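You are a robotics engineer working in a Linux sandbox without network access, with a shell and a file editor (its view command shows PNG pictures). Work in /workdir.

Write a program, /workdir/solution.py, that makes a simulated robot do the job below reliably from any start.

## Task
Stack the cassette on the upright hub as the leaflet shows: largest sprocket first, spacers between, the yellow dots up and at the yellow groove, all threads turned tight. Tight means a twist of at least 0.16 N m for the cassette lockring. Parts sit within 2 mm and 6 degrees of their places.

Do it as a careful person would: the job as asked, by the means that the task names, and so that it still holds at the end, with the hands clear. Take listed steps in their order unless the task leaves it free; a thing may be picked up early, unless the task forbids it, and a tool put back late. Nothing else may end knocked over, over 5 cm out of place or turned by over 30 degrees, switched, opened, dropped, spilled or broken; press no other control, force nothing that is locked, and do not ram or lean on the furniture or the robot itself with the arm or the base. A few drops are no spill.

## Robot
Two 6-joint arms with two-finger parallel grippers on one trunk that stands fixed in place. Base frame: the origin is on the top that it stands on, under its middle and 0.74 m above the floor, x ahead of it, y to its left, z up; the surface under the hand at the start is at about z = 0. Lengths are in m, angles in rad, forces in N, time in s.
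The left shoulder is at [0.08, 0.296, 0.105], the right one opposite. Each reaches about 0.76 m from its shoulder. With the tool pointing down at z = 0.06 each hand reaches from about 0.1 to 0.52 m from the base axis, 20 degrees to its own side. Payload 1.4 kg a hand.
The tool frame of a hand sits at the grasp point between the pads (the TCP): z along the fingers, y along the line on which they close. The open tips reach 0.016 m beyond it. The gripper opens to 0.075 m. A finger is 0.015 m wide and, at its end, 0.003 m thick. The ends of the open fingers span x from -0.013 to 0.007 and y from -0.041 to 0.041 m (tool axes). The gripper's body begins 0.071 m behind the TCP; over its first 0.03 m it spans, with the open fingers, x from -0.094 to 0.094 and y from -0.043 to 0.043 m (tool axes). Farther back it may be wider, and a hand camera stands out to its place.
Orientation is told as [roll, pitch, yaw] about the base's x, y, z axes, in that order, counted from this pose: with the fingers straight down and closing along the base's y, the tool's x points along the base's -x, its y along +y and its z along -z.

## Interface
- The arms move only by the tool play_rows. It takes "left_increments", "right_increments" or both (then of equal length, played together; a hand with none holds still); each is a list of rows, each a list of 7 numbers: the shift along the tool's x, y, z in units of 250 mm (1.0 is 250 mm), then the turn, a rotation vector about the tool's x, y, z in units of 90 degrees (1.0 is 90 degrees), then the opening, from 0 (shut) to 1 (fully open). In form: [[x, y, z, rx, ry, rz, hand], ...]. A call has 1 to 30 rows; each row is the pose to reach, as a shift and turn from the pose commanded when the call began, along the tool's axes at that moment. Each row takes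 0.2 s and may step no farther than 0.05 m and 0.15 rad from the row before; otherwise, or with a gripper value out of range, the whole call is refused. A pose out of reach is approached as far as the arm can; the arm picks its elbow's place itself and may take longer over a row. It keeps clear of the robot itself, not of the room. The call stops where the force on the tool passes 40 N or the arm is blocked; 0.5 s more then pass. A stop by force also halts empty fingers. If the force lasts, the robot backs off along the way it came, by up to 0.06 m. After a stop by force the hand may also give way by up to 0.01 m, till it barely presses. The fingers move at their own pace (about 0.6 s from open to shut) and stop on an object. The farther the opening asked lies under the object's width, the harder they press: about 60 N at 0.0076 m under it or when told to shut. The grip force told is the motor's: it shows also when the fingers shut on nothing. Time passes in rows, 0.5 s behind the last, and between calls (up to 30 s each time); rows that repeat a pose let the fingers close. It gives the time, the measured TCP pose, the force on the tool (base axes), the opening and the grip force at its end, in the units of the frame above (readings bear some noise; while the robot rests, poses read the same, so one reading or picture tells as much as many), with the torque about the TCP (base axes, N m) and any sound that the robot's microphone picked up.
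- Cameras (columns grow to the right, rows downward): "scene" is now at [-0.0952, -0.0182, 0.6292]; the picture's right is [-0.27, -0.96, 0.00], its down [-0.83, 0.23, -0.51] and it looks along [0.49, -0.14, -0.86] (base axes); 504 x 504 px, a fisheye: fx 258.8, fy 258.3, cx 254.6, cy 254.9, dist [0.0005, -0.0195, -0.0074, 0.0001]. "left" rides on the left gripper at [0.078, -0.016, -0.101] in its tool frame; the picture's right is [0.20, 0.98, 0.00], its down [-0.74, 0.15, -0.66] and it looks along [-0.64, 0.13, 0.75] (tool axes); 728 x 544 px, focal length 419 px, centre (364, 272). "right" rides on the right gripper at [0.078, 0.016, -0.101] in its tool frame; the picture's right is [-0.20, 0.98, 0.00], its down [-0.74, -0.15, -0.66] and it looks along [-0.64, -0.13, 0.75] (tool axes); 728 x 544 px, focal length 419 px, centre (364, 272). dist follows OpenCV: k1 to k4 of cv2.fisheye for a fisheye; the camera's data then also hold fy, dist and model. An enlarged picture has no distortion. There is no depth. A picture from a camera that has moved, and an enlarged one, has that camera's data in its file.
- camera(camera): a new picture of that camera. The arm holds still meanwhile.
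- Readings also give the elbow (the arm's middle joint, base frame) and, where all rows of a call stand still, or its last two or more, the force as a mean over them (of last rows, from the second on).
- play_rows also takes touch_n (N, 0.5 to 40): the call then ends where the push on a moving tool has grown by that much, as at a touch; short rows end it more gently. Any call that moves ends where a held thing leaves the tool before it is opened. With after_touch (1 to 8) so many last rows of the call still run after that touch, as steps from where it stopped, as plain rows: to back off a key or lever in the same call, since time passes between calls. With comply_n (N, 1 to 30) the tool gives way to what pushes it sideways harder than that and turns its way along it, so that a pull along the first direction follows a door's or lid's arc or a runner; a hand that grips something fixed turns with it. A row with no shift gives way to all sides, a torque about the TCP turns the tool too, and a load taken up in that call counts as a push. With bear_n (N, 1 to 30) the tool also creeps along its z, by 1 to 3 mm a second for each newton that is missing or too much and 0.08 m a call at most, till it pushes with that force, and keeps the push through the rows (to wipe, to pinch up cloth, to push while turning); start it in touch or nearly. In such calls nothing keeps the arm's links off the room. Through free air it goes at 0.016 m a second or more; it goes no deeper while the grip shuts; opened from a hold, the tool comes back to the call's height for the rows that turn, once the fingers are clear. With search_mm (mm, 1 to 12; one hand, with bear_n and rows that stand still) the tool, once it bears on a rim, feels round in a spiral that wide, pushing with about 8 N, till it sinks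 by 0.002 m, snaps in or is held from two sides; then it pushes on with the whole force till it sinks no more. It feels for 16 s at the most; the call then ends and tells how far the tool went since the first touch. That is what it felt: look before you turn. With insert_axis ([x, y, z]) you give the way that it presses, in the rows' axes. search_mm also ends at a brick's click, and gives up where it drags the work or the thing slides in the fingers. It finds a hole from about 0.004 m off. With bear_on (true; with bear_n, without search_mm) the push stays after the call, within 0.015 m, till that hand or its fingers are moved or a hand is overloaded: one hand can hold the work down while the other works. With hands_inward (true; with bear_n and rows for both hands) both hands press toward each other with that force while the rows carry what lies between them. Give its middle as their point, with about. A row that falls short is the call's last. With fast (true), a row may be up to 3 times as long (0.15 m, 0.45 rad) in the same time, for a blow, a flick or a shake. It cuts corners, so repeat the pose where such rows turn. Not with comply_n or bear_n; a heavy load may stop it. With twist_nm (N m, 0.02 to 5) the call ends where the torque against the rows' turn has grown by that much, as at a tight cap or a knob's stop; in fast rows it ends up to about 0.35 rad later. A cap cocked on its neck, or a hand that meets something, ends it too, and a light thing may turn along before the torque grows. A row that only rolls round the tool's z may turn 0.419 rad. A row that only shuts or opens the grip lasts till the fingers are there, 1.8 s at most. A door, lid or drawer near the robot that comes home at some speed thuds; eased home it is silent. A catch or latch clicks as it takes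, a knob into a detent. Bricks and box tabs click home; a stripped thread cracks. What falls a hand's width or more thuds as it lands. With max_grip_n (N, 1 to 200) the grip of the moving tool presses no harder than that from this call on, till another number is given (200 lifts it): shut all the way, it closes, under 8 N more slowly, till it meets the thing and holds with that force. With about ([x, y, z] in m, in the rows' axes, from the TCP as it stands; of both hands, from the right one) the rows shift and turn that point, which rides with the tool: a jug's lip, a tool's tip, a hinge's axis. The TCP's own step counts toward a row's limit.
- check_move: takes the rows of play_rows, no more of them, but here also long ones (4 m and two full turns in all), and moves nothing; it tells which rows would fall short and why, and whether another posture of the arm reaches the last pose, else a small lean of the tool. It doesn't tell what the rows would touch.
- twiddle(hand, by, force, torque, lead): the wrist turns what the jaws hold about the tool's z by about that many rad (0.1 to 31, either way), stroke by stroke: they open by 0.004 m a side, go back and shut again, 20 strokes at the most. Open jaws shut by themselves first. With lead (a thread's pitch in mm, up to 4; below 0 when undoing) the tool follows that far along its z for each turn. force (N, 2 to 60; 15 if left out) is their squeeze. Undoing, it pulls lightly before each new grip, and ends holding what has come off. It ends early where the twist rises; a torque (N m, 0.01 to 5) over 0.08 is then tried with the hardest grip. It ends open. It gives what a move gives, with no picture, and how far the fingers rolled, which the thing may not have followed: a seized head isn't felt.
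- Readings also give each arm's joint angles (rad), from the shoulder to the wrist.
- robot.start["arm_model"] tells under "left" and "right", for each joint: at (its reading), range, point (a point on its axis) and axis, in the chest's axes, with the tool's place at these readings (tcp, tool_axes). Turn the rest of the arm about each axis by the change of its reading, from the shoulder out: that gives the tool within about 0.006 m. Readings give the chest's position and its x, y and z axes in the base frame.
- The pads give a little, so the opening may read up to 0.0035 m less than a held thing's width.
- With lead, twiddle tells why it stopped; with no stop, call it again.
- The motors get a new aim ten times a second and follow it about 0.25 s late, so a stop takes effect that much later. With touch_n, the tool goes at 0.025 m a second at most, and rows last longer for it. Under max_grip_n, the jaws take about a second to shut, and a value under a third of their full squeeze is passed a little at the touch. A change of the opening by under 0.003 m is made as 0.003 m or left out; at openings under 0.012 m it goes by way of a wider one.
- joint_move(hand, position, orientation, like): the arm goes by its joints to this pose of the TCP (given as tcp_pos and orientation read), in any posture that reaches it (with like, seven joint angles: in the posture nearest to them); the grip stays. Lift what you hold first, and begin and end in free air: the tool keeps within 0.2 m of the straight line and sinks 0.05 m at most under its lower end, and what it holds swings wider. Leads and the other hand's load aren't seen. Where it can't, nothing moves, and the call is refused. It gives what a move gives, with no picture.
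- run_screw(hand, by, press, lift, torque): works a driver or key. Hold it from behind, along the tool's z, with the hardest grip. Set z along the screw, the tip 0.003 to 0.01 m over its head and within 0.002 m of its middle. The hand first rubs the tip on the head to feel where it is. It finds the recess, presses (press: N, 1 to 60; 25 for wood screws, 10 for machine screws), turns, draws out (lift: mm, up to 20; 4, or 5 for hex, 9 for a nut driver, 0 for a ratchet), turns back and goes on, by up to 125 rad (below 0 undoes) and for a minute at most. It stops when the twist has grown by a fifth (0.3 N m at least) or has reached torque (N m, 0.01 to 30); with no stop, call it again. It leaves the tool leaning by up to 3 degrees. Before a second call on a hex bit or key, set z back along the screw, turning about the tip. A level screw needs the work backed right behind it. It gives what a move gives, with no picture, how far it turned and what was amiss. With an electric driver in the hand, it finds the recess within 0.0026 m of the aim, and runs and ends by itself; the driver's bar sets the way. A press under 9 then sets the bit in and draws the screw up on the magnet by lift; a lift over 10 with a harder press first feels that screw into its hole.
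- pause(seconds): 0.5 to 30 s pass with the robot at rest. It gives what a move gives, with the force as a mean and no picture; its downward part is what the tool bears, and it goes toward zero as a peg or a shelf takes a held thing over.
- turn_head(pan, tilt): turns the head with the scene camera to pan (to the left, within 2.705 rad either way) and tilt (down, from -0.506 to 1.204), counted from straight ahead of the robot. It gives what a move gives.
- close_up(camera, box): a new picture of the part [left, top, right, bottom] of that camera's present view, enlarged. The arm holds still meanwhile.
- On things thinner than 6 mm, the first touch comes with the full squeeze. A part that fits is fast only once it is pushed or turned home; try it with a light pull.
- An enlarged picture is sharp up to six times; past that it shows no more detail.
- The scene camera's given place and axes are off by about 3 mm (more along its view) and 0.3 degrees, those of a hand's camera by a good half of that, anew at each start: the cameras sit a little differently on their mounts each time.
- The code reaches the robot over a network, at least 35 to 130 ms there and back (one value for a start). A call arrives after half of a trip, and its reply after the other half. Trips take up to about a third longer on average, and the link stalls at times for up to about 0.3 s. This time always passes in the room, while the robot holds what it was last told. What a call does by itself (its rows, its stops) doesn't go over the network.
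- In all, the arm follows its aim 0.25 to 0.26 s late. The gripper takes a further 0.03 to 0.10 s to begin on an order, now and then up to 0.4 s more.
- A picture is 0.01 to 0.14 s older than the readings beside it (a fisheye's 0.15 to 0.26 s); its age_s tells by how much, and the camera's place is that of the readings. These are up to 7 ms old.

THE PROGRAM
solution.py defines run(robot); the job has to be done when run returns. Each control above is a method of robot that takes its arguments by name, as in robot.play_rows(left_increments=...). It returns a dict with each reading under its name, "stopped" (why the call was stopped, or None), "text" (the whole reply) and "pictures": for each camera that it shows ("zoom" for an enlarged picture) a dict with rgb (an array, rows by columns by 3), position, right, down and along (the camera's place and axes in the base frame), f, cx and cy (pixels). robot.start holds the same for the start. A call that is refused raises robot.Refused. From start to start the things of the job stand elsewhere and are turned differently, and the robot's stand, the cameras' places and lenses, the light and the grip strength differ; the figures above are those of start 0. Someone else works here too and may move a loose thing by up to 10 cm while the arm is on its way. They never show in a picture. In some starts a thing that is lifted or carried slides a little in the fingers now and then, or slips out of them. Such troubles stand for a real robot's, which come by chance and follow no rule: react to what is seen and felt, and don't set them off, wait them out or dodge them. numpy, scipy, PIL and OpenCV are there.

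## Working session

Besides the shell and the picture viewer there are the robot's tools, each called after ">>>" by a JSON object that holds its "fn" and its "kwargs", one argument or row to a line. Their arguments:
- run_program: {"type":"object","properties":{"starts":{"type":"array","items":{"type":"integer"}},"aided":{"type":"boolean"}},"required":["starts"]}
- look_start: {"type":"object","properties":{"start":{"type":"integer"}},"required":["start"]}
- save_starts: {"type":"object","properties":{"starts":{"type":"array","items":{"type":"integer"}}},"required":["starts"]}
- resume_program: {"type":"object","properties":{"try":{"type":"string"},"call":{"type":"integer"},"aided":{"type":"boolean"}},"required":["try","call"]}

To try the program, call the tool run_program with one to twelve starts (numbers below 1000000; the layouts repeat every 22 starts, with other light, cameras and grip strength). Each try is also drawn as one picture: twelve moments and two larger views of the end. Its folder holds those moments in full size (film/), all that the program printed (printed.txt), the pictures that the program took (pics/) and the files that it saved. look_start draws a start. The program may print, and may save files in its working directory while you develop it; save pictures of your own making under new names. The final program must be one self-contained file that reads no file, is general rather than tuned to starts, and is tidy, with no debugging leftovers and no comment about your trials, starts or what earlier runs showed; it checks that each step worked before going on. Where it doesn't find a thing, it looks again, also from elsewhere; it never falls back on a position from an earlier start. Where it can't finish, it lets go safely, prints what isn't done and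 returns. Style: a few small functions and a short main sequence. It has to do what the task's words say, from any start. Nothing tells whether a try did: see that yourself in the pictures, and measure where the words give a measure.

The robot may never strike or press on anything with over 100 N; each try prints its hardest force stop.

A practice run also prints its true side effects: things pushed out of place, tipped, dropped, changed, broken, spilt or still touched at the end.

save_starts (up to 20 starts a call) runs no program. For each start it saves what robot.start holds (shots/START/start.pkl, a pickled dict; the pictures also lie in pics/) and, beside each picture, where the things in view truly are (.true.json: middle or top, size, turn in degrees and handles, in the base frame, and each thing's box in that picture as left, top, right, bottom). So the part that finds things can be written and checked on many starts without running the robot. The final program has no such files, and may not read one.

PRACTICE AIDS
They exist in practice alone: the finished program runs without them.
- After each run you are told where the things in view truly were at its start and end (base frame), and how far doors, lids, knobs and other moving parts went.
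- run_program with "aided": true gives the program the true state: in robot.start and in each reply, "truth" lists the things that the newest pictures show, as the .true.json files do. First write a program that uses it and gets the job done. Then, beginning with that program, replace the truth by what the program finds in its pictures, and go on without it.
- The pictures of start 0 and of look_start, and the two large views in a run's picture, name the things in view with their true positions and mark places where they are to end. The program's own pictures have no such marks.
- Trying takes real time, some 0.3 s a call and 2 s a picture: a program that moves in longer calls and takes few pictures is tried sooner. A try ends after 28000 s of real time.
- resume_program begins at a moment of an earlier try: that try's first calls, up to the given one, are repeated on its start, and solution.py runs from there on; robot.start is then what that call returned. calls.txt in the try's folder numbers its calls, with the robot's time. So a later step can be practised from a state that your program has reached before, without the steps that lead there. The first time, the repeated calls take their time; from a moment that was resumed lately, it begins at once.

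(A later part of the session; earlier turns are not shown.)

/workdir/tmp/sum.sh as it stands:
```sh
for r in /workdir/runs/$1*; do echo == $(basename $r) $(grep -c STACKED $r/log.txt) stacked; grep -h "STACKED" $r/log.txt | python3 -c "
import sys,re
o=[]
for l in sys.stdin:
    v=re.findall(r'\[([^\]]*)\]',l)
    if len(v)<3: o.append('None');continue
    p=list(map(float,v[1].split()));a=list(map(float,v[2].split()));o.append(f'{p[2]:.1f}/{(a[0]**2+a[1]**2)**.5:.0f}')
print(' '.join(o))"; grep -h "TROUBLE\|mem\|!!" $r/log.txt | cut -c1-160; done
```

>>> {"fn": "run_program", "kwargs": {
  "starts": [110,111,115,119,123,125,126,128]
}}

```text
start 110: the program ran to its end; ended at 1557 s after 832 calls; force stops 0; side effects: none; picture: runs/041_start110/film.png
truly, at the start (base frame, m): thirty six tooth sprocket middle [0.486, 0.287, 0.086], turned 95.0 degrees; thirty two tooth sprocket middle [0.448, 0.283, 0.078], turned 95.0 degrees; sprocket spacer middle [0.42, -0.158, 0.027], turned -95.0 degrees; twenty eight tooth sprocket middle [0.41, 0.28, 0.07], turned 95.0 degrees; sprocket spacer middle [0.414, -0.229, 0.027], turned -95.0 degrees; twenty four tooth sprocket middle [0.372, 0.277, 0.062], turned 95.0 degrees; sprocket spacer middle [0.408, -0.301, 0.027], turned -95.0 degrees; twenty one tooth sprocket middle [0.333, 0.274, 0.056], turned 95.0 degrees; sprocket spacer middle [0.402, -0.373, 0.027], turned -95.0 degrees; eighteen tooth sprocket middle [0.295, 0.27, 0.05], turned 95.0 degrees; sprocket spacer middle [0.353, -0.116, 0.027], turned -95.0 degrees; sixteen tooth sprocket middle [0.257, 0.267, 0.046], turned 95.0 degrees; sprocket spacer middle [0.347, -0.188, 0.027], turned -95.0 degrees; fourteen tooth sprocket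 middle [0.273, -0.086, 0.025], turned -95.0 degrees; sprocket spacer middle [0.341, -0.26, 0.027], turned -95.0 degrees; twelve tooth sprocket middle [0.266, -0.175, 0.025], turned -95.0 degrees
truly, at the end (base frame, m): thirty six tooth sprocket middle [0.31, 0.065, 0.126], turned -90.0 degrees; thirty two tooth sprocket middle [0.31, 0.065, 0.13], turned -90.0 degrees; twenty eight tooth sprocket middle [0.31, 0.065, 0.134], turned -90.0 degrees; twenty four tooth sprocket middle [0.31, 0.065, 0.138], turned -91.0 degrees; sprocket spacer middle [0.31, 0.065, 0.155], turned -40.0 degrees; twenty one tooth sprocket middle [0.31, 0.065, 0.142], turned -91.0 degrees; sprocket spacer middle [0.31, 0.065, 0.159], turned -30.0 degrees; eighteen tooth sprocket middle [0.31, 0.065, 0.145], turned -90.0 degrees; sixteen tooth sprocket middle [0.31, 0.065, 0.149], turned -90.0 degrees; fourteen tooth sprocket middle [0.31, 0.065, 0.153], turned -90.0 degrees; twelve tooth sprocket middle [0.31, 0.065, 0.157], turned -90.0 degrees; eleven tooth sprocket middle [0.31, 0.065, 0.161], turned -90.0 degrees; cassette lockring middle [0.31, 0.065, 0.163], turned 42.0 degrees
The cassette is stacked and the lockring is tight.

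start 111: the program ran to its end; ended at 1543 s after 755 calls; force stops 0; side effects: none; picture: runs/041_start111/film.png
truly, at the start (base frame, m): thirty six tooth sprocket middle [0.319, -0.04, 0.086], turned 94.0 degrees; thirty two tooth sprocket middle [0.281, -0.043, 0.078], turned 94.0 degrees; twenty eight tooth sprocket middle [0.243, -0.046, 0.07], turned 94.0 degrees; sprocket spacer middle [0.35, -0.448, 0.027], turned -81.0 degrees; twenty four tooth sprocket middle [0.204, -0.049, 0.062], turned 94.0 degrees; twenty one tooth sprocket middle [0.166, -0.052, 0.056], turned 94.0 degrees; sprocket spacer middle [0.372, -0.59, 0.027], turned -81.0 degrees; eighteen tooth sprocket middle [0.128, -0.055, 0.05], turned 94.0 degrees; sixteen tooth sprocket middle [0.09, -0.058, 0.046], turned 94.0 degrees; sprocket spacer middle [0.276, -0.423, 0.027], turned -81.0 degrees; fourteen tooth sprocket middle [0.18, -0.34, 0.025], turned -81.0 degrees; sprocket spacer middle [0.286, -0.494, 0.027], turned -81.0 degrees; twelve tooth sprocket middle [0.194, -0.429, 0.025], turned -81.0 degrees; sprocket spacer middle [0.297, -0.565, 0.027], turned -81.0 degrees; eleven tooth sprocket middle [0.206, -0.513, 0.026], turned -81.0 degrees; cassette lockring middle [0.219, -0.597, 0.025], turned -81.0 degrees
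truly, at the end (base frame, m): thirty six tooth sprocket middle [0.31, -0.185, 0.126], turned -89.0 degrees; thirty two tooth sprocket middle [0.31, -0.185, 0.13], turned -89.0 degrees; twenty eight tooth sprocket middle [0.31, -0.185, 0.134], turned -90.0 degrees; twenty four tooth sprocket middle [0.31, -0.185, 0.138], turned -90.0 degrees; sprocket spacer middle [0.31, -0.185, 0.155], turned -30.0 degrees; twenty one tooth sprocket middle [0.31, -0.185, 0.142], turned -91.0 degrees; sprocket spacer middle [0.31, -0.185, 0.159], turned -30.0 degrees; eighteen tooth sprocket middle [0.31, -0.185, 0.145], turned -90.0 degrees; sixteen tooth sprocket middle [0.31, -0.185, 0.149], turned -90.0 degrees; fourteen tooth sprocket middle [0.31, -0.185, 0.153], turned -90.0 degrees; twelve tooth sprocket middle [0.31, -0.185, 0.157], turned -90.0 degrees; eleven tooth sprocket middle [0.31, -0.185, 0.161], turned -90.0 degrees; cassette lockring middle [0.31, -0.185, 0.163], turned 60.0 degrees
The cassette is stacked and the lockring is tight.

start 115: the program ran to its end; ended at 1500 s after 771 calls; force stops 0; side effects: none; picture: runs/041_start115/film.png
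truly, at the start (base frame, m): thirty six tooth sprocket middle [0.415, 0.208, 0.086], turned 118.0 degrees; sprocket spacer middle [0.354, -0.196, 0.027], turned -84.0 degrees; thirty two tooth sprocket middle [0.381, 0.19, 0.078], turned 118.0 degrees; sprocket spacer middle [0.361, -0.268, 0.027], turned -84.0 degrees; twenty eight tooth sprocket middle [0.347, 0.172, 0.07], turned 118.0 degrees; sprocket spacer middle [0.368, -0.339, 0.027], turned -84.0 degrees; twenty four tooth sprocket middle [0.314, 0.154, 0.062], turned 118.0 degrees; sprocket spacer middle [0.375, -0.411, 0.027], turned -84.0 degrees; twenty one tooth sprocket middle [0.279, 0.136, 0.056], turned 118.0 degrees; sprocket spacer middle [0.382, -0.483, 0.027], turned -84.0 degrees; eighteen tooth sprocket middle [0.246, 0.118, 0.05], turned 118.0 degrees; sixteen tooth sprocket middle [0.212, 0.1, 0.046], turned 118.0 degrees; fourteen tooth sprocket middle [0.204, -0.223, 0.025], turned -84.0 degrees; twelve tooth sprocket middle [0.213, -0.312, 0.025], turned -84.0 degrees; sprocket spacer middle [0.309, -0.454, 0.027], turned -84.0 degrees; cassette lockring middle [0.23, -0.482, 0.025], turned -84.0 degrees
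truly, at the end (base frame, m): thirty six tooth sprocket middle [0.31, -0.085, 0.126], turned -89.0 degrees; thirty two tooth sprocket middle [0.31, -0.085, 0.13], turned -90.0 degrees; twenty eight tooth sprocket middle [0.31, -0.085, 0.134], turned -91.0 degrees; twenty four tooth sprocket middle [0.31, -0.085, 0.138], turned -91.0 degrees; sprocket spacer middle [0.31, -0.085, 0.155], turned -60.0 degrees; twenty one tooth sprocket middle [0.31, -0.085, 0.142], turned -90.0 degrees; sprocket spacer middle [0.31, -0.085, 0.159], turned -91.0 degrees; eighteen tooth sprocket middle [0.31, -0.085, 0.145], turned -90.0 degrees; sixteen tooth sprocket middle [0.31, -0.085, 0.149], turned -90.0 degrees; fourteen tooth sprocket middle [0.31, -0.085, 0.153], turned -90.0 degrees; twelve tooth sprocket middle [0.31, -0.085, 0.157], turned -90.0 degrees; eleven tooth sprocket middle [0.31, -0.085, 0.161], turned -90.0 degrees; cassette lockring middle [0.31, -0.085, 0.163], turned 51.0 degrees
The cassette is stacked and the lockring is tight.

start 119: the program ran to its end; ended at 1663 s after 896 calls; force stops 0; side effects: none; picture: runs/041_start119/film.png
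truly, at the start (base frame, m): thirty six tooth sprocket middle [0.506, 0.307, 0.086], turned 90.0 degrees; thirty two tooth sprocket middle [0.467, 0.307, 0.078], turned 90.0 degrees; twenty eight tooth sprocket middle [0.429, 0.307, 0.07], turned 90.0 degrees; sprocket spacer middle [0.354, -0.199, 0.027], turned -91.0 degrees; twenty four tooth sprocket middle [0.391, 0.307, 0.062], turned 90.0 degrees; sprocket spacer middle [0.352, -0.271, 0.027], turned -91.0 degrees; twenty one tooth sprocket middle [0.352, 0.308, 0.056], turned 90.0 degrees; sprocket spacer middle [0.351, -0.343, 0.027], turned -91.0 degrees; eighteen tooth sprocket middle [0.314, 0.308, 0.05], turned 90.0 degrees; sprocket spacer middle [0.287, -0.089, 0.027], turned -91.0 degrees; sixteen tooth sprocket middle [0.276, 0.308, 0.046], turned 90.0 degrees; sprocket spacer middle [0.285, -0.161, 0.027], turned -91.0 degrees; fourteen tooth sprocket middle [0.206, -0.063, 0.025], turned -91.0 degrees; twelve tooth sprocket middle [0.203, -0.153, 0.025], turned -91.0 degrees; eleven tooth sprocket middle [0.201, -0.238, 0.026], turned -91.0 degrees; cassette lockring middle [0.199, -0.323, 0.025], turned -91.0 degrees
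truly, at the end (base frame, m): thirty six tooth sprocket middle [0.31, 0.115, 0.126], turned -90.0 degrees; thirty two tooth sprocket middle [0.31, 0.115, 0.13], turned -90.0 degrees; twenty eight tooth sprocket middle [0.31, 0.115, 0.134], turned -90.0 degrees; twenty four tooth sprocket middle [0.31, 0.115, 0.138], turned -90.0 degrees; sprocket spacer middle [0.31, 0.115, 0.155], turned -40.0 degrees; twenty one tooth sprocket middle [0.31, 0.115, 0.142], turned -91.0 degrees; sprocket spacer middle [0.31, 0.115, 0.159], turned -20.0 degrees; eighteen tooth sprocket middle [0.31, 0.115, 0.145], turned -90.0 degrees; sixteen tooth sprocket middle [0.31, 0.115, 0.149], turned -90.0 degrees; fourteen tooth sprocket middle [0.31, 0.115, 0.153], turned -90.0 degrees; twelve tooth sprocket middle [0.31, 0.115, 0.157], turned -90.0 degrees; eleven tooth sprocket middle [0.31, 0.115, 0.161], turned -90.0 degrees; cassette lockring middle [0.31, 0.115, 0.163], turned -59.0 degrees
The cassette is stacked and the lockring is tight.

start 123: the program ran to its end; ended at 1269 s after 601 calls; force stops 0; side effects: none; picture: runs/041_start123/film.png
truly, at the start (base frame, m): thirty six tooth sprocket middle [0.468, 0.111, 0.086], turned 71.0 degrees; thirty two tooth sprocket middle [0.432, 0.123, 0.078], turned 71.0 degrees; sprocket spacer middle [0.342, -0.309, 0.027], turned -79.0 degrees; twenty eight tooth sprocket middle [0.396, 0.136, 0.07], turned 71.0 degrees; sprocket spacer middle [0.355, -0.38, 0.027], turned -79.0 degrees; twenty four tooth sprocket middle [0.36, 0.149, 0.062], turned 71.0 degrees; sprocket spacer middle [0.369, -0.45, 0.027], turned -79.0 degrees; twenty one tooth sprocket middle [0.323, 0.162, 0.056], turned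 71.0 degrees; sprocket spacer middle [0.383, -0.521, 0.027], turned -79.0 degrees; eighteen tooth sprocket middle [0.287, 0.174, 0.05], turned 71.0 degrees; sprocket spacer middle [0.266, -0.287, 0.027], turned -79.0 degrees; sixteen tooth sprocket middle [0.251, 0.187, 0.046], turned 71.0 degrees; sprocket spacer middle [0.28, -0.358, 0.027], turned -79.0 degrees; fourteen tooth sprocket middle [0.181, -0.279, 0.025], turned -79.0 degrees; sprocket spacer middle [0.294, -0.428, 0.027], turned -79.0 degrees; twelve tooth sprocket middle [0.198, -0.368, 0.025], turned -79.0 degrees
truly, at the end (base frame, m): thirty six tooth sprocket middle [0.31, -0.085, 0.126], turned -91.0 degrees; thirty two tooth sprocket middle [0.31, -0.085, 0.13], turned -90.0 degrees; twenty eight tooth sprocket middle [0.31, -0.085, 0.134], turned -90.0 degrees; twenty four tooth sprocket middle [0.31, -0.085, 0.138], turned -90.0 degrees; sprocket spacer middle [0.369, -0.449, 0.027], turned -78.0 degrees; twenty one tooth sprocket middle [0.31, -0.085, 0.142], turned -90.0 degrees; sprocket spacer middle [0.383, -0.521, 0.027], turned -79.0 degrees; eighteen tooth sprocket middle [0.31, -0.085, 0.145], turned -90.0 degrees; sixteen tooth sprocket middle [0.31, -0.085, 0.149], turned -90.0 degrees; fourteen tooth sprocket middle [0.31, -0.085, 0.153], turned -90.0 degrees; twelve tooth sprocket middle [0.198, -0.368, 0.025], turned -79.0 degrees; spacer board middle [0.277, -0.395, 0.015], turned -79.0 degrees; cassette leaflet middle [0.592, -0.302, 0.133], turned -85.0 degrees
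Stopped: spacer 8 does not go on the hub. Not done: spacer 8 and all that comes after it.

start 125: the program ran to its end; ended at 258 s after 102 calls; force stops 0; side effects: none; picture: runs/041_start125/film.png
truly, at the start (base frame, m): thirty six tooth sprocket middle [0.35, 0.157, 0.086], turned 108.0 degrees; sprocket spacer middle [0.379, -0.174, 0.027], turned -92.0 degrees; thirty two tooth sprocket middle [0.314, 0.145, 0.078], turned 108.0 degrees; sprocket spacer middle [0.376, -0.246, 0.027], turned -92.0 degrees; twenty eight tooth sprocket middle [0.277, 0.133, 0.07], turned 109.0 degrees; sprocket spacer middle [0.373, -0.318, 0.027], turned -92.0 degrees; twenty four tooth sprocket middle [0.241, 0.121, 0.062], turned 108.0 degrees; sprocket spacer middle [0.371, -0.39, 0.027], turned -92.0 degrees; twenty one tooth sprocket middle [0.204, 0.109, 0.056], turned 108.0 degrees; sprocket spacer middle [0.368, -0.462, 0.027], turned -92.0 degrees; eighteen tooth sprocket middle [0.168, 0.097, 0.05], turned 108.0 degrees; sixteen tooth sprocket middle [0.132, 0.085, 0.046], turned 108.0 degrees; fourteen tooth sprocket middle [0.227, -0.18, 0.025], turned -92.0 degrees; twelve tooth sprocket middle [0.223, -0.27, 0.025], turned -92.0 degrees; sprocket spacer middle [0.299, -0.423, 0.027], turned -92.0 degrees; eleven tooth sprocket middle [0.22, -0.355, 0.026], turned -92.0 degrees
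truly, at the end (base frame, m): thirty six tooth sprocket middle [0.352, 0.152, 0.086], turned -70.0 degrees; thirty two tooth sprocket middle [0.314, 0.142, 0.078], turned 108.0 degrees; twenty eight tooth sprocket middle [0.278, 0.13, 0.07], turned 108.0 degrees; twenty four tooth sprocket middle [0.24, 0.118, 0.063], turned 108.0 degrees; twenty one tooth sprocket middle [0.204, 0.106, 0.057], turned 108.0 degrees; eighteen tooth sprocket middle [0.168, 0.095, 0.051], turned 108.0 degrees; sixteen tooth sprocket middle [0.132, 0.084, 0.047], turned 108.0 degrees; sprocket spacer middle [0.305, -0.279, 0.027], turned -92.0 degrees; fourteen tooth sprocket middle [0.227, -0.18, 0.025], turned -92.0 degrees; twelve tooth sprocket middle [0.223, -0.27, 0.025], turned -92.0 degrees; sprocket board middle [0.24, 0.118, 0.014], turned -72.0 degrees; bronze sleeve middle [0.3, 0.425, 0.053], turned -90.0 degrees; cassette leaflet middle [0.55, -0.147, 0.133], turned -85.0 degrees; red pedal body middle [0.375, 0.425, 0.06], turned -90.0 degrees; right pedal board middle [0.28, 0.425, 0.021], turned -90.0 degrees; large pedal bearing middle [0.175, 0.425, 0.023], turned -90.0 degrees
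Stopped: the 36 tooth sprocket is not seen in the rack. Not done: the 36 tooth sprocket and all that comes after it.

start 126: the program ran to its end; ended at 1922 s after 972 calls; force stops 1, the hardest at 40 N; side effects: none; picture: runs/041_start126/film.png
truly, at the start (base frame, m): thirty six tooth sprocket middle [0.382, -0.173, 0.086], turned 102.0 degrees; thirty two tooth sprocket middle [0.345, -0.181, 0.078], turned 102.0 degrees; twenty eight tooth sprocket middle [0.307, -0.189, 0.07], turned 102.0 degrees; twenty four tooth sprocket middle [0.27, -0.197, 0.062], turned 102.0 degrees; twenty one tooth sprocket middle [0.232, -0.206, 0.056], turned 102.0 degrees; eighteen tooth sprocket middle [0.195, -0.214, 0.05], turned 102.0 degrees; sixteen tooth sprocket middle [0.158, -0.222, 0.046], turned 102.0 degrees; fourteen tooth sprocket middle [0.129, -0.539, 0.025], turned -115.0 degrees; twelve tooth sprocket middle [0.091, -0.621, 0.025], turned -115.0 degrees; eleven tooth sprocket middle [0.055, -0.698, 0.026], turned -115.0 degrees; cassette lockring middle [0.02, -0.775, 0.025], turned -115.0 degrees; pedal leaflet middle [0.549, 0.275, 0.133], turned -90.0 degrees; sprocket board middle [0.269, -0.197, 0.014], turned -78.0 degrees; red pedal body middle [0.375, 0.525, 0.06], turned -90.0 degrees; left pedal board middle [0.28, 0.525, 0.021], turned -90.0 degrees; red pedal body middle [0.375, 0.025, 0.06], turned -90.0 degrees
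truly, at the end (base frame, m): thirty six tooth sprocket middle [0.26, -0.435, 0.126], turned -90.0 degrees; thirty two tooth sprocket middle [0.26, -0.435, 0.13], turned -90.0 degrees; twenty eight tooth sprocket middle [0.26, -0.435, 0.134], turned -90.0 degrees; twenty four tooth sprocket middle [0.26, -0.435, 0.138], turned -90.0 degrees; sprocket spacer middle [0.26, -0.435, 0.155], turned -90.0 degrees; twenty one tooth sprocket middle [0.26, -0.435, 0.142], turned -90.0 degrees; sprocket spacer middle [0.26, -0.435, 0.159], turned -90.0 degrees; eighteen tooth sprocket middle [0.26, -0.435, 0.145], turned -90.0 degrees; sixteen tooth sprocket middle [0.26, -0.435, 0.149], turned -90.0 degrees; fourteen tooth sprocket middle [0.26, -0.435, 0.153], turned -90.0 degrees; twelve tooth sprocket middle [0.26, -0.435, 0.157], turned -90.0 degrees; eleven tooth sprocket middle [0.26, -0.435, 0.161], turned -90.0 degrees; cassette lockring middle [0.26, -0.435, 0.163], turned 2.0 degrees; spacer board middle [0.139, -0.689, 0.015], turned -115.0 degrees
The cassette is stacked and the lockring is tight.

start 128: the program ran to its end; ended at 1248 s after 603 calls; force stops 0; side effects: none; picture: runs/041_start128/film.png
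truly, at the start (base frame, m): thirty six tooth sprocket middle [0.452, -0.024, 0.086], turned 93.0 degrees; sprocket spacer middle [0.319, -0.333, 0.027], turned -85.0 degrees; thirty two tooth sprocket middle [0.414, -0.026, 0.078], turned 93.0 degrees; sprocket spacer middle [0.325, -0.405, 0.027], turned -85.0 degrees; twenty eight tooth sprocket middle [0.376, -0.028, 0.07], turned 93.0 degrees; sprocket spacer middle [0.331, -0.476, 0.027], turned -85.0 degrees; twenty four tooth sprocket middle [0.338, -0.03, 0.062], turned 93.0 degrees; sprocket spacer middle [0.337, -0.548, 0.027], turned -85.0 degrees; twenty one tooth sprocket middle [0.299, -0.032, 0.056], turned 93.0 degrees; sprocket spacer middle [0.344, -0.62, 0.027], turned -85.0 degrees; eighteen tooth sprocket middle [0.261, -0.034, 0.05], turned 93.0 degrees; sprocket spacer middle [0.252, -0.375, 0.027], turned -85.0 degrees; sixteen tooth sprocket middle [0.223, -0.036, 0.046], turned 93.0 degrees; sprocket spacer middle [0.258, -0.447, 0.027], turned -85.0 degrees; fourteen tooth sprocket middle [0.169, -0.358, 0.025], turned -85.0 degrees; sprocket spacer middle [0.265, -0.518, 0.027], turned -85.0 degrees
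truly, at the end (base frame, m): thirty six tooth sprocket middle [0.31, -0.185, 0.126], turned -90.0 degrees; thirty two tooth sprocket middle [0.31, -0.185, 0.13], turned -90.0 degrees; twenty eight tooth sprocket middle [0.31, -0.185, 0.134], turned -90.0 degrees; twenty four tooth sprocket middle [0.31, -0.185, 0.138], turned -90.0 degrees; sprocket spacer middle [0.337, -0.548, 0.027], turned -85.0 degrees; twenty one tooth sprocket middle [0.31, -0.185, 0.142], turned -90.0 degrees; eighteen tooth sprocket middle [0.31, -0.185, 0.145], turned -90.0 degrees; sixteen tooth sprocket middle [0.31, -0.185, 0.149], turned -90.0 degrees; fourteen tooth sprocket middle [0.169, -0.358, 0.025], turned -85.0 degrees; twelve tooth sprocket middle [0.176, -0.448, 0.025], turned -85.0 degrees; spacer board middle [0.252, -0.483, 0.015], turned -85.0 degrees; cassette leaflet middle [0.553, -0.377, 0.133], turned -108.0 degrees; sprocket board middle [0.334, -0.032, 0.014], turned -88.0 degrees
Stopped: the right arm was held up. Not done: the 14 tooth sprocket and all that comes after it.
```

```bash
cd /workdir && cp main.py tmp/main_041.py && sed -i 's/"TROUBLE\\|mem\\|!!"/"TROUBLE\\|mem\\|!!\\|??"/' tmp/sum.sh && bash tmp/sum.sh 041 | grep -v "torque grew"
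```

```text
== 041_start110 20 stacked
-0.7/0 0.1/1 -0.0/0 0.5/1 -0.8/0 0.4/1 -0.4/0 0.2/1 -0.5/0 0.2/1 -0.5/0 -0.2/1 -0.8/0 -0.3/1 -0.6/1 -0.8/0 -0.8/1 -0.6/0 -0.4/0 -1.3/1
[44 100s 139r]   ?? trouble ('the hub is not seen',) ['find_hub_again', 'watchers', 'put_on_pinched', 'stack']
[284 603s 782r]   ?? trouble ('the hub is not seen',) ['find_hub_again', 'watchers', 'put_on_pinched', 'stack']
[482 999s 1243r]   ?? trouble ('spacer 8 does not go on the hub',) ['put_on_by_edge', 'stack', 'stack', 'run']
[832 1557s 2317r] mem 211 cpu 82.432167594
== 041_start111 20 stacked
0.3/0 0.9/0 0.1/0 0.5/0 0.3/0 0.6/0 -0.2/1 0.4/0 -0.3/0 0.7/0 -0.3/0 0.6/0 -0.4/1 -0.1/0 -0.4/0 -0.3/0 -0.5/1 -0.4/1 -0.6/1 -1.1/0
[381 833s 1054r]   ?? trouble ('the hub is not seen',) ['find_hub_again', 'watchers', 'put_on_pinched', 'stack']
[439 955s 1191r]   ?? trouble ('the hub is not seen',) ['find_hub_again', 'watchers', 'put_on_pinched', 'stack']
[755 1543s 2667r] mem 217 cpu 77.247426239
== 041_start115 20 stacked
-0.5/0 0.0/0 1.2/3 0.5/0 -0.5/0 0.1/0 -0.7/0 0.2/0 -0.8/0 0.3/0 -0.9/0 -0.1/0 -1.2/1 -0.1/0 -0.8/1 -0.9/0 -0.9/1 -1.2/0 -0.9/0 -1.5/0
[230 512s 648r]   ?? trouble ('the hub is not seen',) ['find_hub_again', 'watchers', 'put_on_pinched', 'stack']
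[284 624s 781r]   ?? trouble ('the hub is not seen',) ['find_hub_again', 'watchers', 'put_on_pinched', 'stack']
[515 1071s 1391r]   ?? trouble ('spacer 9 does not go on the hub',) ['put_on_by_edge', 'stack', 'stack', 'run']
[525 1088s 1485r]   ?? trouble ('spacer 9 does not go on the hub',) ['put_on_by_edge', 'stack', 'stack', 'run']
[562 1145s 1620r]   ?? trouble ('the 11 tooth sprocket does not go on the hub',) ['put_on_by_edge', 'stack', 'stack', 'run']
[771 1500s 2627r] mem 216 cpu 70.700236496
== 041_start119 20 stacked
-0.0/0 1.2/1 0.2/0 0.8/1 0.1/0 0.7/1 -0.3/1 0.8/1 -0.1/1 1.1/1 -0.1/1 0.8/1 -0.3/1 0.7/2 -0.1/1 -0.2/1 -0.1/1 -0.6/1 -0.3/1 -1.0/1
[412 851s 1082r]   ?? trouble ('spacer 6 does not go on the hub',) ['put_on_by_edge', 'stack', 'stack', 'run']
[565 1150s 1433r]   ?? trouble ('spacer 9 does not go on the hub',) ['put_on_by_edge', 'stack', 'stack', 'run']
[609 1223s 1577r]   ?? trouble ('the 11 tooth sprocket does not go on the hub',) ['put_on_by_edge', 'stack', 'stack', 'run']
[896 1663s 2820r] mem 217 cpu 85.465229277
== 041_start123 15 stacked
-0.1/0 0.4/1 1.9/4 0.5/1 0.0/0 0.3/1 -0.4/0 0.5/1 -0.4/0 0.3/1 -0.3/0 0.5/1 -0.6/1 0.2/1 -0.2/1
[103 238s 332r]   ?? trouble ('the 32 tooth sprocket is not seen in the rack',) ['spot_racked', 'fetch_racked', 'stack', 'stack']
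[125 288s 389r]   ?? trouble ('the 32 tooth sprocket is not seen in the rack',) ['spot_racked', 'fetch_racked', 'stack', 'stack']
[494 1064s 1303r]   !! ["right hand out of reach, approached as far as the arm can: row 6 (row 6: the arm would meet the robot's body; short by 0.004 m and 0.0 
[495 1065s 1303r]   ?? trouble ('the right arm was held up',) ['follow', 'fetch_pegged', 'stack']
[545 1170s 1457r]   ?? trouble ('spacer 8 does not go on the hub',) ['put_on_by_edge', 'stack', 'stack', 'run']
[556 1191s 1533r]   ?? trouble ('spacer 8 does not go on the hub',) ['put_on_by_edge', 'stack', 'stack', 'run']
[566 1209s 1553r]   ?? trouble ('spacer 8 does not go on the hub',) ['put_on_by_edge', 'stack', 'stack', 'run']
[575 1222s 1574r]   ?? trouble ('spacer 8 does not go on the hub',) ['put_on_by_edge', 'stack', 'stack', 'run']
[585 1240s 1636r]   ?? trouble ('spacer 8 does not go on the hub',) ['put_on_by_edge', 'stack', 'stack', 'run']
[594 1254s 1661r]   ?? trouble ('spacer 8 does not go on the hub',) ['put_on_by_edge', 'stack', 'stack', 'run']
[594 1254s 1661r] TROUBLE spacer 8 does not go on the hub ['stack', 'put_on_by_edge']
[601 1269s 1691r] mem 242 cpu 77.015307338
== 041_start125 0 stacked

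[61 145s 212r]   ?? trouble ('the right hand touches something',) ['settle', 'lift_from_slot', 'fetch_racked']
[74 182s 259r]   ?? trouble ('the 36 tooth sprocket is not seen in the rack',) ['spot_racked', 'fetch_racked', 'stack', 'stack']
[86 217s 297r]   ?? trouble ('the 36 tooth sprocket is not seen in the rack',) ['spot_racked', 'fetch_racked', 'stack', 'stack']
[98 252s 329r]   ?? trouble ('the 36 tooth sprocket is not seen in the rack',) ['spot_racked', 'fetch_racked', 'stack', 'stack']
[98 252s 329r] TROUBLE the 36 tooth sprocket is not seen in the rack ['stack', 'fetch_racked', 'spot_racked']
[102 258s 334r] mem 253 cpu 22.295123291
== 041_start126 20 stacked
-0.2/0 0.4/1 -0.2/1 0.4/1 -0.2/1 0.1/1 -0.3/1 0.2/1 -0.4/1 0.2/1 -0.4/1 -0.1/1 -0.7/1 -0.1/1 -0.6/1 -0.6/1 -0.7/0 -0.8/0 -0.4/0 -1.3/1
[47 114s 169r]   !! ['right hand out of reach, approached as far as the arm can: row 2 (row 2: joint 5 at its end (1 is at the shoulder); short by 0.003 m and 0
[48 114s 171r]   ?? trouble ('the right arm was held up',) ['follow', 'move', 'lower', 'slip_on', 'put_on_pinched']
[207 438s 649r]   ?? trouble ('the hub is not seen',) ['find_hub_again', 'watchers', 'put_on_pinched', 'stack']
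[211 449s 665r]   ?? trouble ('the 28 tooth sprocket is not seen in the hand',) ['seen_pinch', 'put_on_pinched', 'stack']
[344 717s 1006r]   ?? trouble ('the 21 tooth sprocket is not seen in the rack',) ['spot_racked', 'fetch_racked', 'stack', 'stack']
[376 800s 1082r]   ?? trouble ('the left arm finds no free way',) ['route', 'travel', 'pinch_racked', 'fetch_racked']
[397 855s 1124r]   ?? trouble ('the right arm finds no free way',) ['route', 'travel', 'watchers', 'put_on_pinched']
[411 879s 1151r]   !! play_rows stopped in row 2 (left hand): the force on the tool passed its limit at 40 N (the readings are from after the stop); the command
[411 879s 1151r]   ?? trouble ('the left arm was held up',) ['follow', 'move', 'lower', 'slip_on', 'put_on_pinched']
[413 882s 1160r]   ?? trouble ('the right arm finds no free way',) ['route', 'travel', 'watchers', 'put_on_pinched']
[493 1068s 1331r]   ?? trouble ('the 18 tooth sprocket is not seen in the rack',) ['spot_racked', 'fetch_racked', 'stack', 'stack']
[549 1162s 1426r]   ?? trouble ('the right arm finds no free way',) ['route', 'travel', 'park', 'stack', 'stack', 'run']
[591 1260s 1503r]   ?? trouble ('the 16 tooth sprocket is not seen in the rack',) ['spot_racked', 'fetch_racked', 'stack', 'stack']
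[635 1365s 1578r]   ?? trouble ('the right arm finds no free way',) ['route', 'travel', 'watchers', 'put_on_pinched']
[972 1922s 2679r] mem 259 cpu 127.583117821
== 041_start128 14 stacked
-0.6/0 0.5/1 -0.4/1 0.7/0 -0.5/0 0.4/0 -0.4/0 -0.0/0 -0.5/0 0.4/0 -0.4/1 0.0/0 -0.5/1 -0.0/0
[47 102s 134r]   ?? trouble ('the right hand touches something',) ['settle', 'lift_from_slot', 'fetch_racked']
[201 435s 537r]   ?? trouble ('the 28 tooth sprocket is not seen in the rack',) ['spot_racked', 'fetch_racked', 'stack', 'stack']
[334 711s 849r]   ?? trouble ('the 21 tooth sprocket is not seen in the rack',) ['spot_racked', 'fetch_racked', 'stack', 'stack']
[356 757s 889r]   ?? trouble ('the 21 tooth sprocket is not seen in the rack',) ['spot_racked', 'fetch_racked', 'stack', 'stack']
[377 808s 929r]   ?? trouble ('the hub is not seen',) ['find_hub_again', 'watchers', 'put_on_pinched', 'stack']
[490 1024s 1163r]   ?? trouble ('the 16 tooth sprocket is not seen in the rack',) ['spot_racked', 'fetch_racked', 'stack', 'stack']
[517 1083s 1210r]   ?? trouble ('the hub is not seen',) ['find_hub_again', 'watchers', 'put_on_pinched', 'stack']
[556 1160s 1301r]   !! ["right hand out of reach, approached as far as the arm can: row 3 (row 3: the arm would meet the robot's body; short by 0.009 m and 0.0 
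[557 1160s 1301r]   ?? trouble ('the right arm was held up',) ['follow', 'fetch_pegged', 'stack']
[570 1187s 1316r]   !! ["right hand out of reach, approached as far as the arm can: row 3 (row 3: the arm would meet the robot's body; short by 0.005 m and 0.0 
[571 1188s 1317r]   ?? trouble ('the right arm was held up',) ['follow', 'fetch_pegged', 'stack']
[584 1214s 1332r]   !! ["right hand out of reach, approached as far as the arm can: row 3 (row 3: the arm would meet the robot's body; short by 0.005 m and 0.0 
[585 1215s 1332r]   ?? trouble ('the right arm was held up',) ['follow', 'fetch_pegged', 'stack']
[598 1241s 1349r]   !! ["right hand out of reach, approached as far as the arm can: row 3 (row 3: the arm would meet the robot's body; short by 0.009 m and 0.0 
[599 1242s 1349r]   ?? trouble ('the right arm was held up',) ['follow', 'fetch_pegged', 'stack']
[599 1242s 1349r] TROUBLE the right arm was held up ['stack', 'fetch_pegged', 'follow']
[603 1248s 1353r] mem 256 cpu 77.493764659
```

```bash
cd /workdir && sed -n '14,60p' runs/041_start125/log.txt | cut -c1-200; ls runs/041_start125/*.jpg | tail -22 | xargs -n1 basename | tr '\n' ' '; grep -n "" runs/041_start128/log.txt | sed -n '14,40p' | cut -c1-200
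```

```text
[26 68s 95r] plan 36 left from 85 tip 10 side -1 turn -80 rolled 0.0 0.3
[28 74s 103r] f011 spot_racked share 0.69 off [-2.4 -2.9 -7.6] [-0.8  1.3 -0. ] at [352.7 161.2  84. ]
[32 83s 116r] pinch_racked left P [344.8 187.6 146.9] lag [-0.4 -0.2  0.2] [-0.  -0.1 -0.2] F [-3.4, -0.5, 0.2] w 1.1 58.3
[35 90s 133r] roll_in_slot left P [379.6  80.  136.2] lag [ 0.2 -0.1  2.3] [-0.4  0.2 -0.2] F [-3.2, 1.9, -3.0] w 20.0 0.0
[35 90s 133r] plan 36 left from 65 tip 50 side -1 turn -50 rolled -80.0 0.3
[37 95s 141r] f012 spot_racked share 0.64 off [-2.1  0.1 -0.9] [-2.4  0.3  1. ] at [353.  163.4  83.8]
[46 109s 157r] pinch_racked left P [335.1 221.9 129.8] lag [-0.  0.  0.] [0. 0. 0.] F [0.9, -0.7, 0.7] w 0.9 58.2
[49 114s 173r] roll_in_slot left P [354.9 168.4 187.1] lag [-0.  -0.  -0.5] [-0.1 -0.1  0.2] F [-1.5, 0.6, -3.1] w 19.8 0.0
[49 114s 173r] plan 36 right from -50 tip -5 side 1 turn 0 rolled -129.0 0.3
[53 131s 192r] f013 spot_racked share 0.76 off [0.7 5.5 2.8] [-2.2 -1.  -6.6] at [351.6 158.7  87.6]
[53 131s 192r] plan 36 right from -50 tip -20 side 1 turn 0 rolled -135.6 0.3
[55 133s 196r] f014 spot_racked share 0.68 off [ 0.4 -0.6  0.3] [-1.8 -1.9 -0.1] at [351.3 158.7  86.9]
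[60 143s 207r] pinch_racked right P [365.7 127.5 153.2] lag [ 0.9 -0.9  0.2] [ 0.  -0.1 -0.2] F [5.1, 3.7, 1.8] w 1.1 57.9
[61 145s 212r]   ?? trouble ('the right hand touches something',) ['settle', 'lift_from_slot', 'fetch_racked']
[71 167s 245r] plan 36 right from -50 tip -20 side 1 turn 0 rolled -135.7 0.3
[74 182s 259r] f015 spot_racked share 0.2 off [  6.6 -22.7   8.4] [  4.8   3.8 -12.4] at [334.1 163.1  65.9]
[74 182s 259r]   ?? trouble ('the 36 tooth sprocket is not seen in the rack',) ['spot_racked', 'fetch_racked', 'stack', 'stack']
[83 203s 282r] plan 36 right from -50 tip -20 side 1 turn 0 rolled -135.7 0.3
[86 217s 296r] f016 spot_racked share 0.14 off [16.7  5.4  7. ] [-3.7  2.8  7.4] at [343.5 137.7  78.3]
[86 217s 297r]   ?? trouble ('the 36 tooth sprocket is not seen in the rack',) ['spot_racked', 'fetch_racked', 'stack', 'stack']
[95 238s 317r] plan 36 right from -50 tip -20 side 1 turn 0 rolled -135.7 0.3
[98 252s 329r] f017 spot_racked share 0.19 off [  6.7 -19.3  11. ] [  1.    4.9 -10.5] at [332.3 159.9  68.2]
[98 252s 329r]   ?? trouble ('the 36 tooth sprocket is not seen in the rack',) ['spot_racked', 'fetch_racked', 'stack', 'stack']
[98 252s 329r] TROUBLE the 36 tooth sprocket is not seen in the rack ['stack', 'fetch_racked', 'spot_racked']
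[98 252s 329r] CHECKPOINT end call 98
[102 258s 334r] mem 253 cpu 22.295123291
f001___init__.jpg f002___init__.jpg f003_find_hub.jpg f004_find_hub.jpg f005_calibrate.jpg f006_calibrate.jpg f007_calibrate.jpg f008_calibrate.jpg f009_calibrate.jpg f010_calibrate.jpg f011_spot_racked.jpg f012_spot_racked.jpg f013_spot_racked.jpg f014_spot_racked.jpg f015_spot_racked.jpg f016_spot_racked.jpg f017_spot_racked.jpg 14:[25 60s 73r] plan 36 left from 40 tip 40 side -1 turn -10 rolled 0.0 0.3
15:[27 63s 77r] f011 spot_racked share 0.88 off [-4.9 -2.3 -3.8] [-0.2  2.3  0.2] at [450.7 -25.1  81.5]
16:[32 72s 87r] pinch_racked left P [451.7  23.3 138. ] lag [ 0.1  0.1 -0.3] [-0.  0. -0.] F [1.3, 0.0, 0.9] w 1.1 50.0
17:[35 76s 97r] roll_in_slot left P [454.3  24.3 170.4] lag [ 1.6 -1.   2.4] [-0.5 -1.   0.1] F [1.3, -1.7, 0.1] w 20.2 0.0
18:[35 76s 98r] plan 36 right from -10 tip -70 side -1 turn 0 rolled -9.8 0.3
19:[40 92s 116r] f012 spot_racked share 0.72 off [ 5.8 -0.3  0.2] [ 1.3 -1.5 -3. ] at [450.5 -26.3  87.2]
20:[45 99s 126r] pinch_racked right P [450.8 -87.2 124.5] lag [-0.4 -0.8  0.2] [0.1 0.2 0. ] F [-0.7, 0.4, -0.9] w 0.8 50.1
21:[47 102s 134r]   ?? trouble ('the right hand touches something',) ['settle', 'lift_from_slot', 'fetch_racked']
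22:[57 123s 165r] plan 36 right from -15 tip -75 side -1 turn 0 rolled -12.8 0.3
23:[60 136s 177r] f013 spot_racked share 0.76 off [ 1.6 -4.3 -0.4] [ 0.9 -1.4 -0.3] at [447.4 -27.5  87.1]
24:[65 144s 187r] pinch_racked right P [447.9 -89.9 119.2] lag [-0.9  0.3  0.1] [0.1 0.  0. ] F [0.7, 0.0, 0.9] w 1.1 50.0
25:[67 146s 191r] lift_from_slot right P [448.  -90.9 139.3] lag [-0.6 -2.1 -3. ] [-0.5  0.5 -0.2] F [2.0, 0.2, 0.5] w 1.1 50.7
26:[71 162s 214r] f014 find_hub_again share 0.72 off [-0.9  2.8 -2.1] [ 1.3 -0.1  0.9] at [ 311.6 -187.6  159.9]
27:[73 163s 218r] f015 seen_pinch share 0.67 off [2.4 1.1 1.2] [-0.2  0.9  0.1] at [ 307.5 -188.3  185.1]
28:[74 163s 221r] f016 seen_pinch share 0.66 off [2.4 0.  2.2] [-0.7  0.9 -1.5] at [ 307.6 -187.2  186.2]
29:[74 163s 221r] grip change [1.7 1.4 0.5] [-0.4  0.9 -0.7]
30:[79 171s 231r]   wiggle 1 part [ 0.  -1.   0.6] [ 0.4 -0.  -0.2] aim [-0.  -0.1 -2.6] [ 0.1 -0.2 -0.3] F [0.6, 0.3, 0.3] w 1.1
31:[80 174s 235r]   wiggle 1 part [ 0.6 -0.4 -4.1] [ 0.4 -0.3 -0.4] aim [-0.  -0.1 -5. ] [ 0.1 -0.2 -0.3] F [-1.3, 2.2, -0.4] w 1.1
32:[81 176s 239r]   wiggle 1 part [  0.4  -1.6 -10.6] [-0.1 -0.3 -0. ] aim [-0.  -0.1 -9.7] [ 0.1 -0.2 -0.3] F [-1.0, 3.5, -2.6] w 1.1
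33:[82 179s 243r]   wiggle 1 part [ -0.1  -1.2 -16.6] [-0.1 -0.5 -0. ] aim [  0.   -0.  -16.2] [ 0.1 -0.2 -0.3] F [-1.9, 1.6, -1.3] w 1.1
34:[83 181s 246r]   wiggle 1 part [  0.1  -1.2 -21.8] [ 0.  -0.2 -0. ] aim [  0.1  -0.  -22.2] [ 0.1 -0.2 -0.3] F [-2.0, 2.1, -1.2] w 1.1
35:[84 184s 250r]   wiggle 1 part [  0.1  -1.4 -27.9] [ 0.2 -0.2 -0.3] aim [  0.1  -0.  -27.4] [ 0.1 -0.2 -0.3] F [-1.7, 3.4, -2.8] w 1.1
36:[85 186s 254r]   wiggle 1 part [  1.1  -1.9 -34.3] [-0.2 -0.3 -0. ] aim [  0.1  -0.  -33.5] [ 0.1 -0.2 -0.3] F [0.6, 1.2, -2.5] w 1.1
37:[85 186s 254r] slip_on -> -34.3 depth -31.8
38:[91 206s 271r] f017 find_stacked share 0.75 off [ 1.9 -1.   1.9] [0.1 0.1 0.1] at [ 308.8 -183.9  127.1]
39:[91 206s 271r] STACKED the 36 tooth sprocket [-0.1 -0.2 -0.6] [0.1 0.1 0.1]
40:[91 206s 271r] CHECKPOINT 1 call 91
```

```bash
cd /workdir && cat > tmp/m.py <<'E'
"""montage: python3 tmp/m.py cols width run:fit ... or paths"""
import sys,glob,cv2,numpy as np
cols,w=int(sys.argv[1]),int(sys.argv[2]);ims=[]
for a in sys.argv[3:]:
    if ':' in a:
        r,n=a.split(':');a=(sorted(glob.glob(f'/workdir/runs/{r}*/pics/{n[1:]}_*.png')) if n[0]=='p' else sorted(glob.glob(f'/workdir/runs/{r}*/f{int(n):03d}_*.jpg')))[0]
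    im=cv2.imread(a);h=w*3//4;s=min(w/im.shape[1],h/im.shape[0]);im=cv2.resize(im,None,fx=s,fy=s,interpolation=cv2.INTER_AREA)
    c=np.zeros((h,w,3),np.uint8);c[:im.shape[0],:im.shape[1]]=im[:h,:w];cv2.putText(c,a.split('_start')[-1][:26],(3,14),0,.5,(0,255,255),1);ims.append(c)
while len(ims)%cols: ims.append(0*ims[0])
cv2.imwrite('/workdir/tmp/a.png',np.vstack([np.hstack(ims[i:i+cols]) for i in range(0,len(ims),cols)]))
E
python3 tmp/m.py 3 520 041_start125:11 041_start125:12 041_start125:13 041_start125:14 041_start125:15 041_start125:16
```

```text
(no output)
```

View /workdir/tmp/a.png

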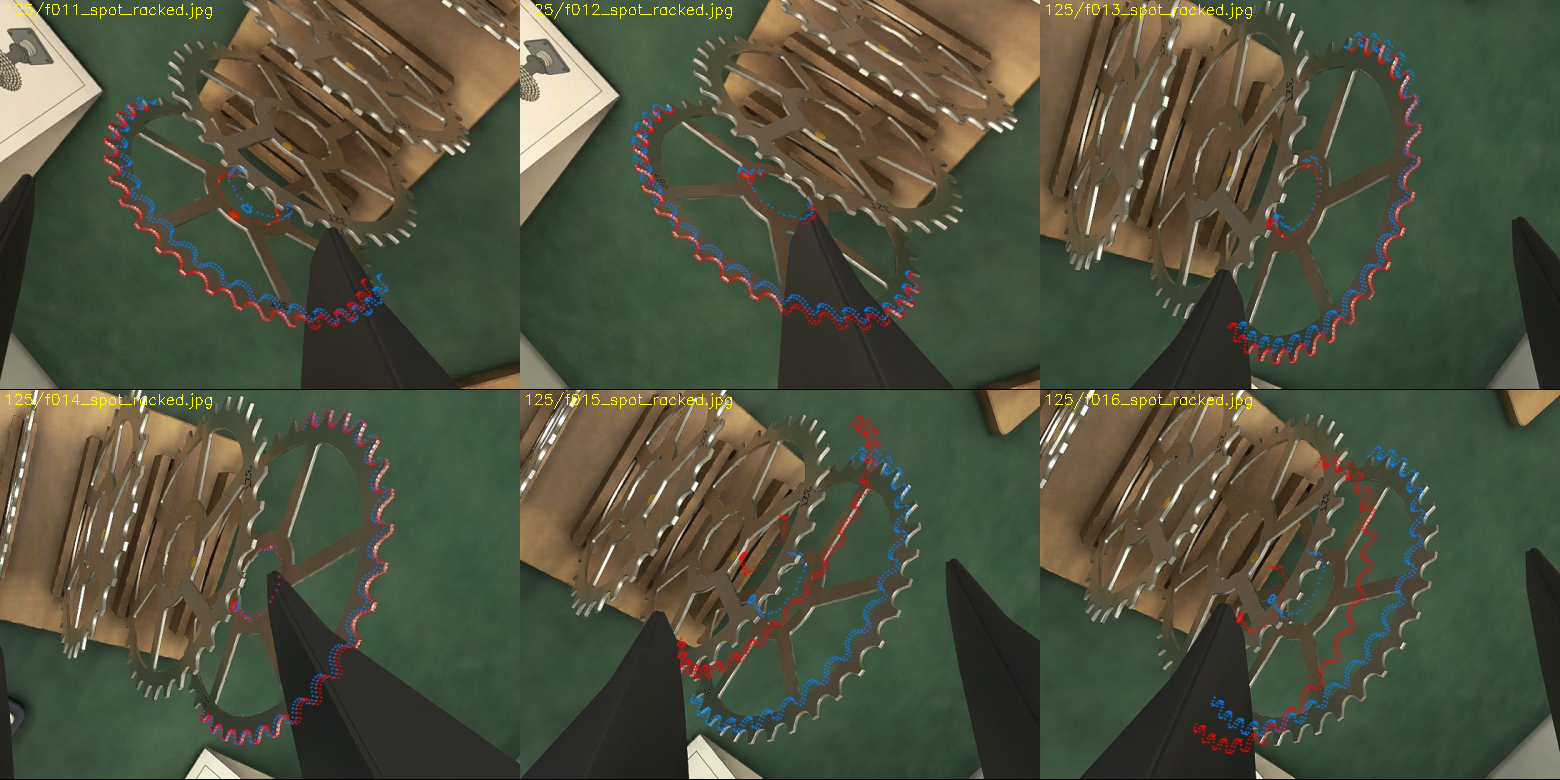

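```bash
cd /workdir && grep -h -B1 "not seen" runs/041_*/log.txt | grep -v "^--" | grep -v trouble | cut -c1-130; for s in 110 111 115 123 126 128; do echo $s $(grep -B1 "not seen" runs/041_start$s/log.txt | grep -o "f[0-9][0-9][0-9] [a-z_]*" | tr '\n' ' '); done
```

```text
[44 100s 138r] f012 find_hub_again share 0.33 off [ 1.6 -3.1 -3. ] [-0.5 -0.9 -0. ] at [309.5  74.3 159. ]
[284 603s 782r] f047 find_hub_again share 0.26 off [11.6  1.9  1.1] [ 0.4  0.7 -1.1] at [299.5  69.3 163.1]
[381 833s 1054r] f065 find_hub_again share 0.35 off [-0.4 -0.1 -1.4] [ 0.1 -0.9  0.3] at [ 306.1 -183.1  160.6]
[439 955s 1191r] f075 find_hub_again share 0.31 off [-1.1 -0.2 -0.2] [-0.5 -1.1  0.3] at [ 306.8 -182.9  161.8]
[230 512s 648r] f041 find_hub_again share 0.24 off [ 7.5  6.  -7. ] [-0.7 -1.8 -1.6] at [306.4 -89.2 154.9]
[284 624s 781r] f049 find_hub_again share 0.2 off [9.5 1.2 0.3] [0.7 0.3 0.9] at [304.4 -84.4 162.3]
[103 238s 332r] f021 spot_racked share 0.2 off [13.2  2.9 11.6] [ 1.6 -0.2 13.3] at [420.9 133.8  91.9]
[125 288s 389r] f023 spot_racked share 0.2 off [ 9.4 -7.6 -9.3] [ 3.1 -2.8  2.2] at [435.1 112.1  73.6]
[74 182s 259r] f015 spot_racked share 0.2 off [  6.6 -22.7   8.4] [  4.8   3.8 -12.4] at [334.1 163.1  65.9]
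[86 217s 296r] f016 spot_racked share 0.14 off [16.7  5.4  7. ] [-3.7  2.8  7.4] at [343.5 137.7  78.3]
[98 252s 329r] f017 spot_racked share 0.19 off [  6.7 -19.3  11. ] [  1.    4.9 -10.5] at [332.3 159.9  68.2]
[98 252s 329r] TROUBLE the 36 tooth sprocket is not seen in the rack ['stack', 'fetch_racked', 'spot_racked']
[207 438s 649r] f039 find_hub_again share 0.22 off [ -1.4 -10.7  -2.7] [ 2.1 -2.1  2.2] at [ 267.6 -424.9  159.3]
[211 449s 665r] f040 seen_pinch share 0.31 off [ 0.6 -1.8  2.5] [ 0.5  1.5 -0.5] at [ 265.5 -432.5  185.5]
[344 717s 1006r] f061 spot_racked share 0.11 off [-15.8  -8.2   4.8] [-1.1 -1.2 -1.9] at [ 228.  -221.4   58.2]
[493 1068s 1331r] f078 spot_racked share 0.47 off [  3.5  -0.7 -11. ] [ 0.9  1.8 -9.1] at [ 202.3 -208.7   50. ]
[591 1260s 1503r] f091 spot_racked share 0.26 off [  5.3 -11.2  -7.5] [ -1.2   0.2 -17.6] at [ 162.1 -217.2   59. ]
[201 435s 537r] f033 spot_racked share 0.18 off [ -6.  -17.5  -0.1] [0.6 1.  5.9] at [371.  -49.1  73.2]
[334 711s 849r] f053 spot_racked share 0.18 off [-4.7 12.4 -9.7] [ 2.1 -4.4 -3.3] at [305.4 -21.8  50.1]
[356 757s 889r] f055 spot_racked share 0.16 off [  3.1   0.4 -11.5] [-3.   1.1 -8. ] at [306.4 -32.9  56. ]
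[377 808s 929r] f057 find_hub_again share 0.2 off [-4.8  1.2 10.9] [ 1.6 -1.8  0.3] at [ 315.5 -186.1  172.9]
[490 1024s 1163r] f075 spot_racked share 0.18 off [ 15.6 -16.4  -0.1] [-2.9 -1.1 -5.5] at [219.  -49.4  63.7]
[517 1083s 1210r] f078 find_hub_again share 0.15 off [-10.8  -5.2  -0.9] [-1.2  0.1  0.8] at [ 321.5 -179.6  161.1]
110 f012 find_hub_again f047 find_hub_again
111 f065 find_hub_again f075 find_hub_again
115 f041 find_hub_again f049 find_hub_again
123 f021 spot_racked f023 spot_racked
126 f039 find_hub_again f040 seen_pinch f061 spot_racked f078 spot_racked f091 spot_racked
128 f033 spot_racked f053 spot_racked f055 spot_racked f057 find_hub_again f075 spot_racked f078 find_hub_again
```

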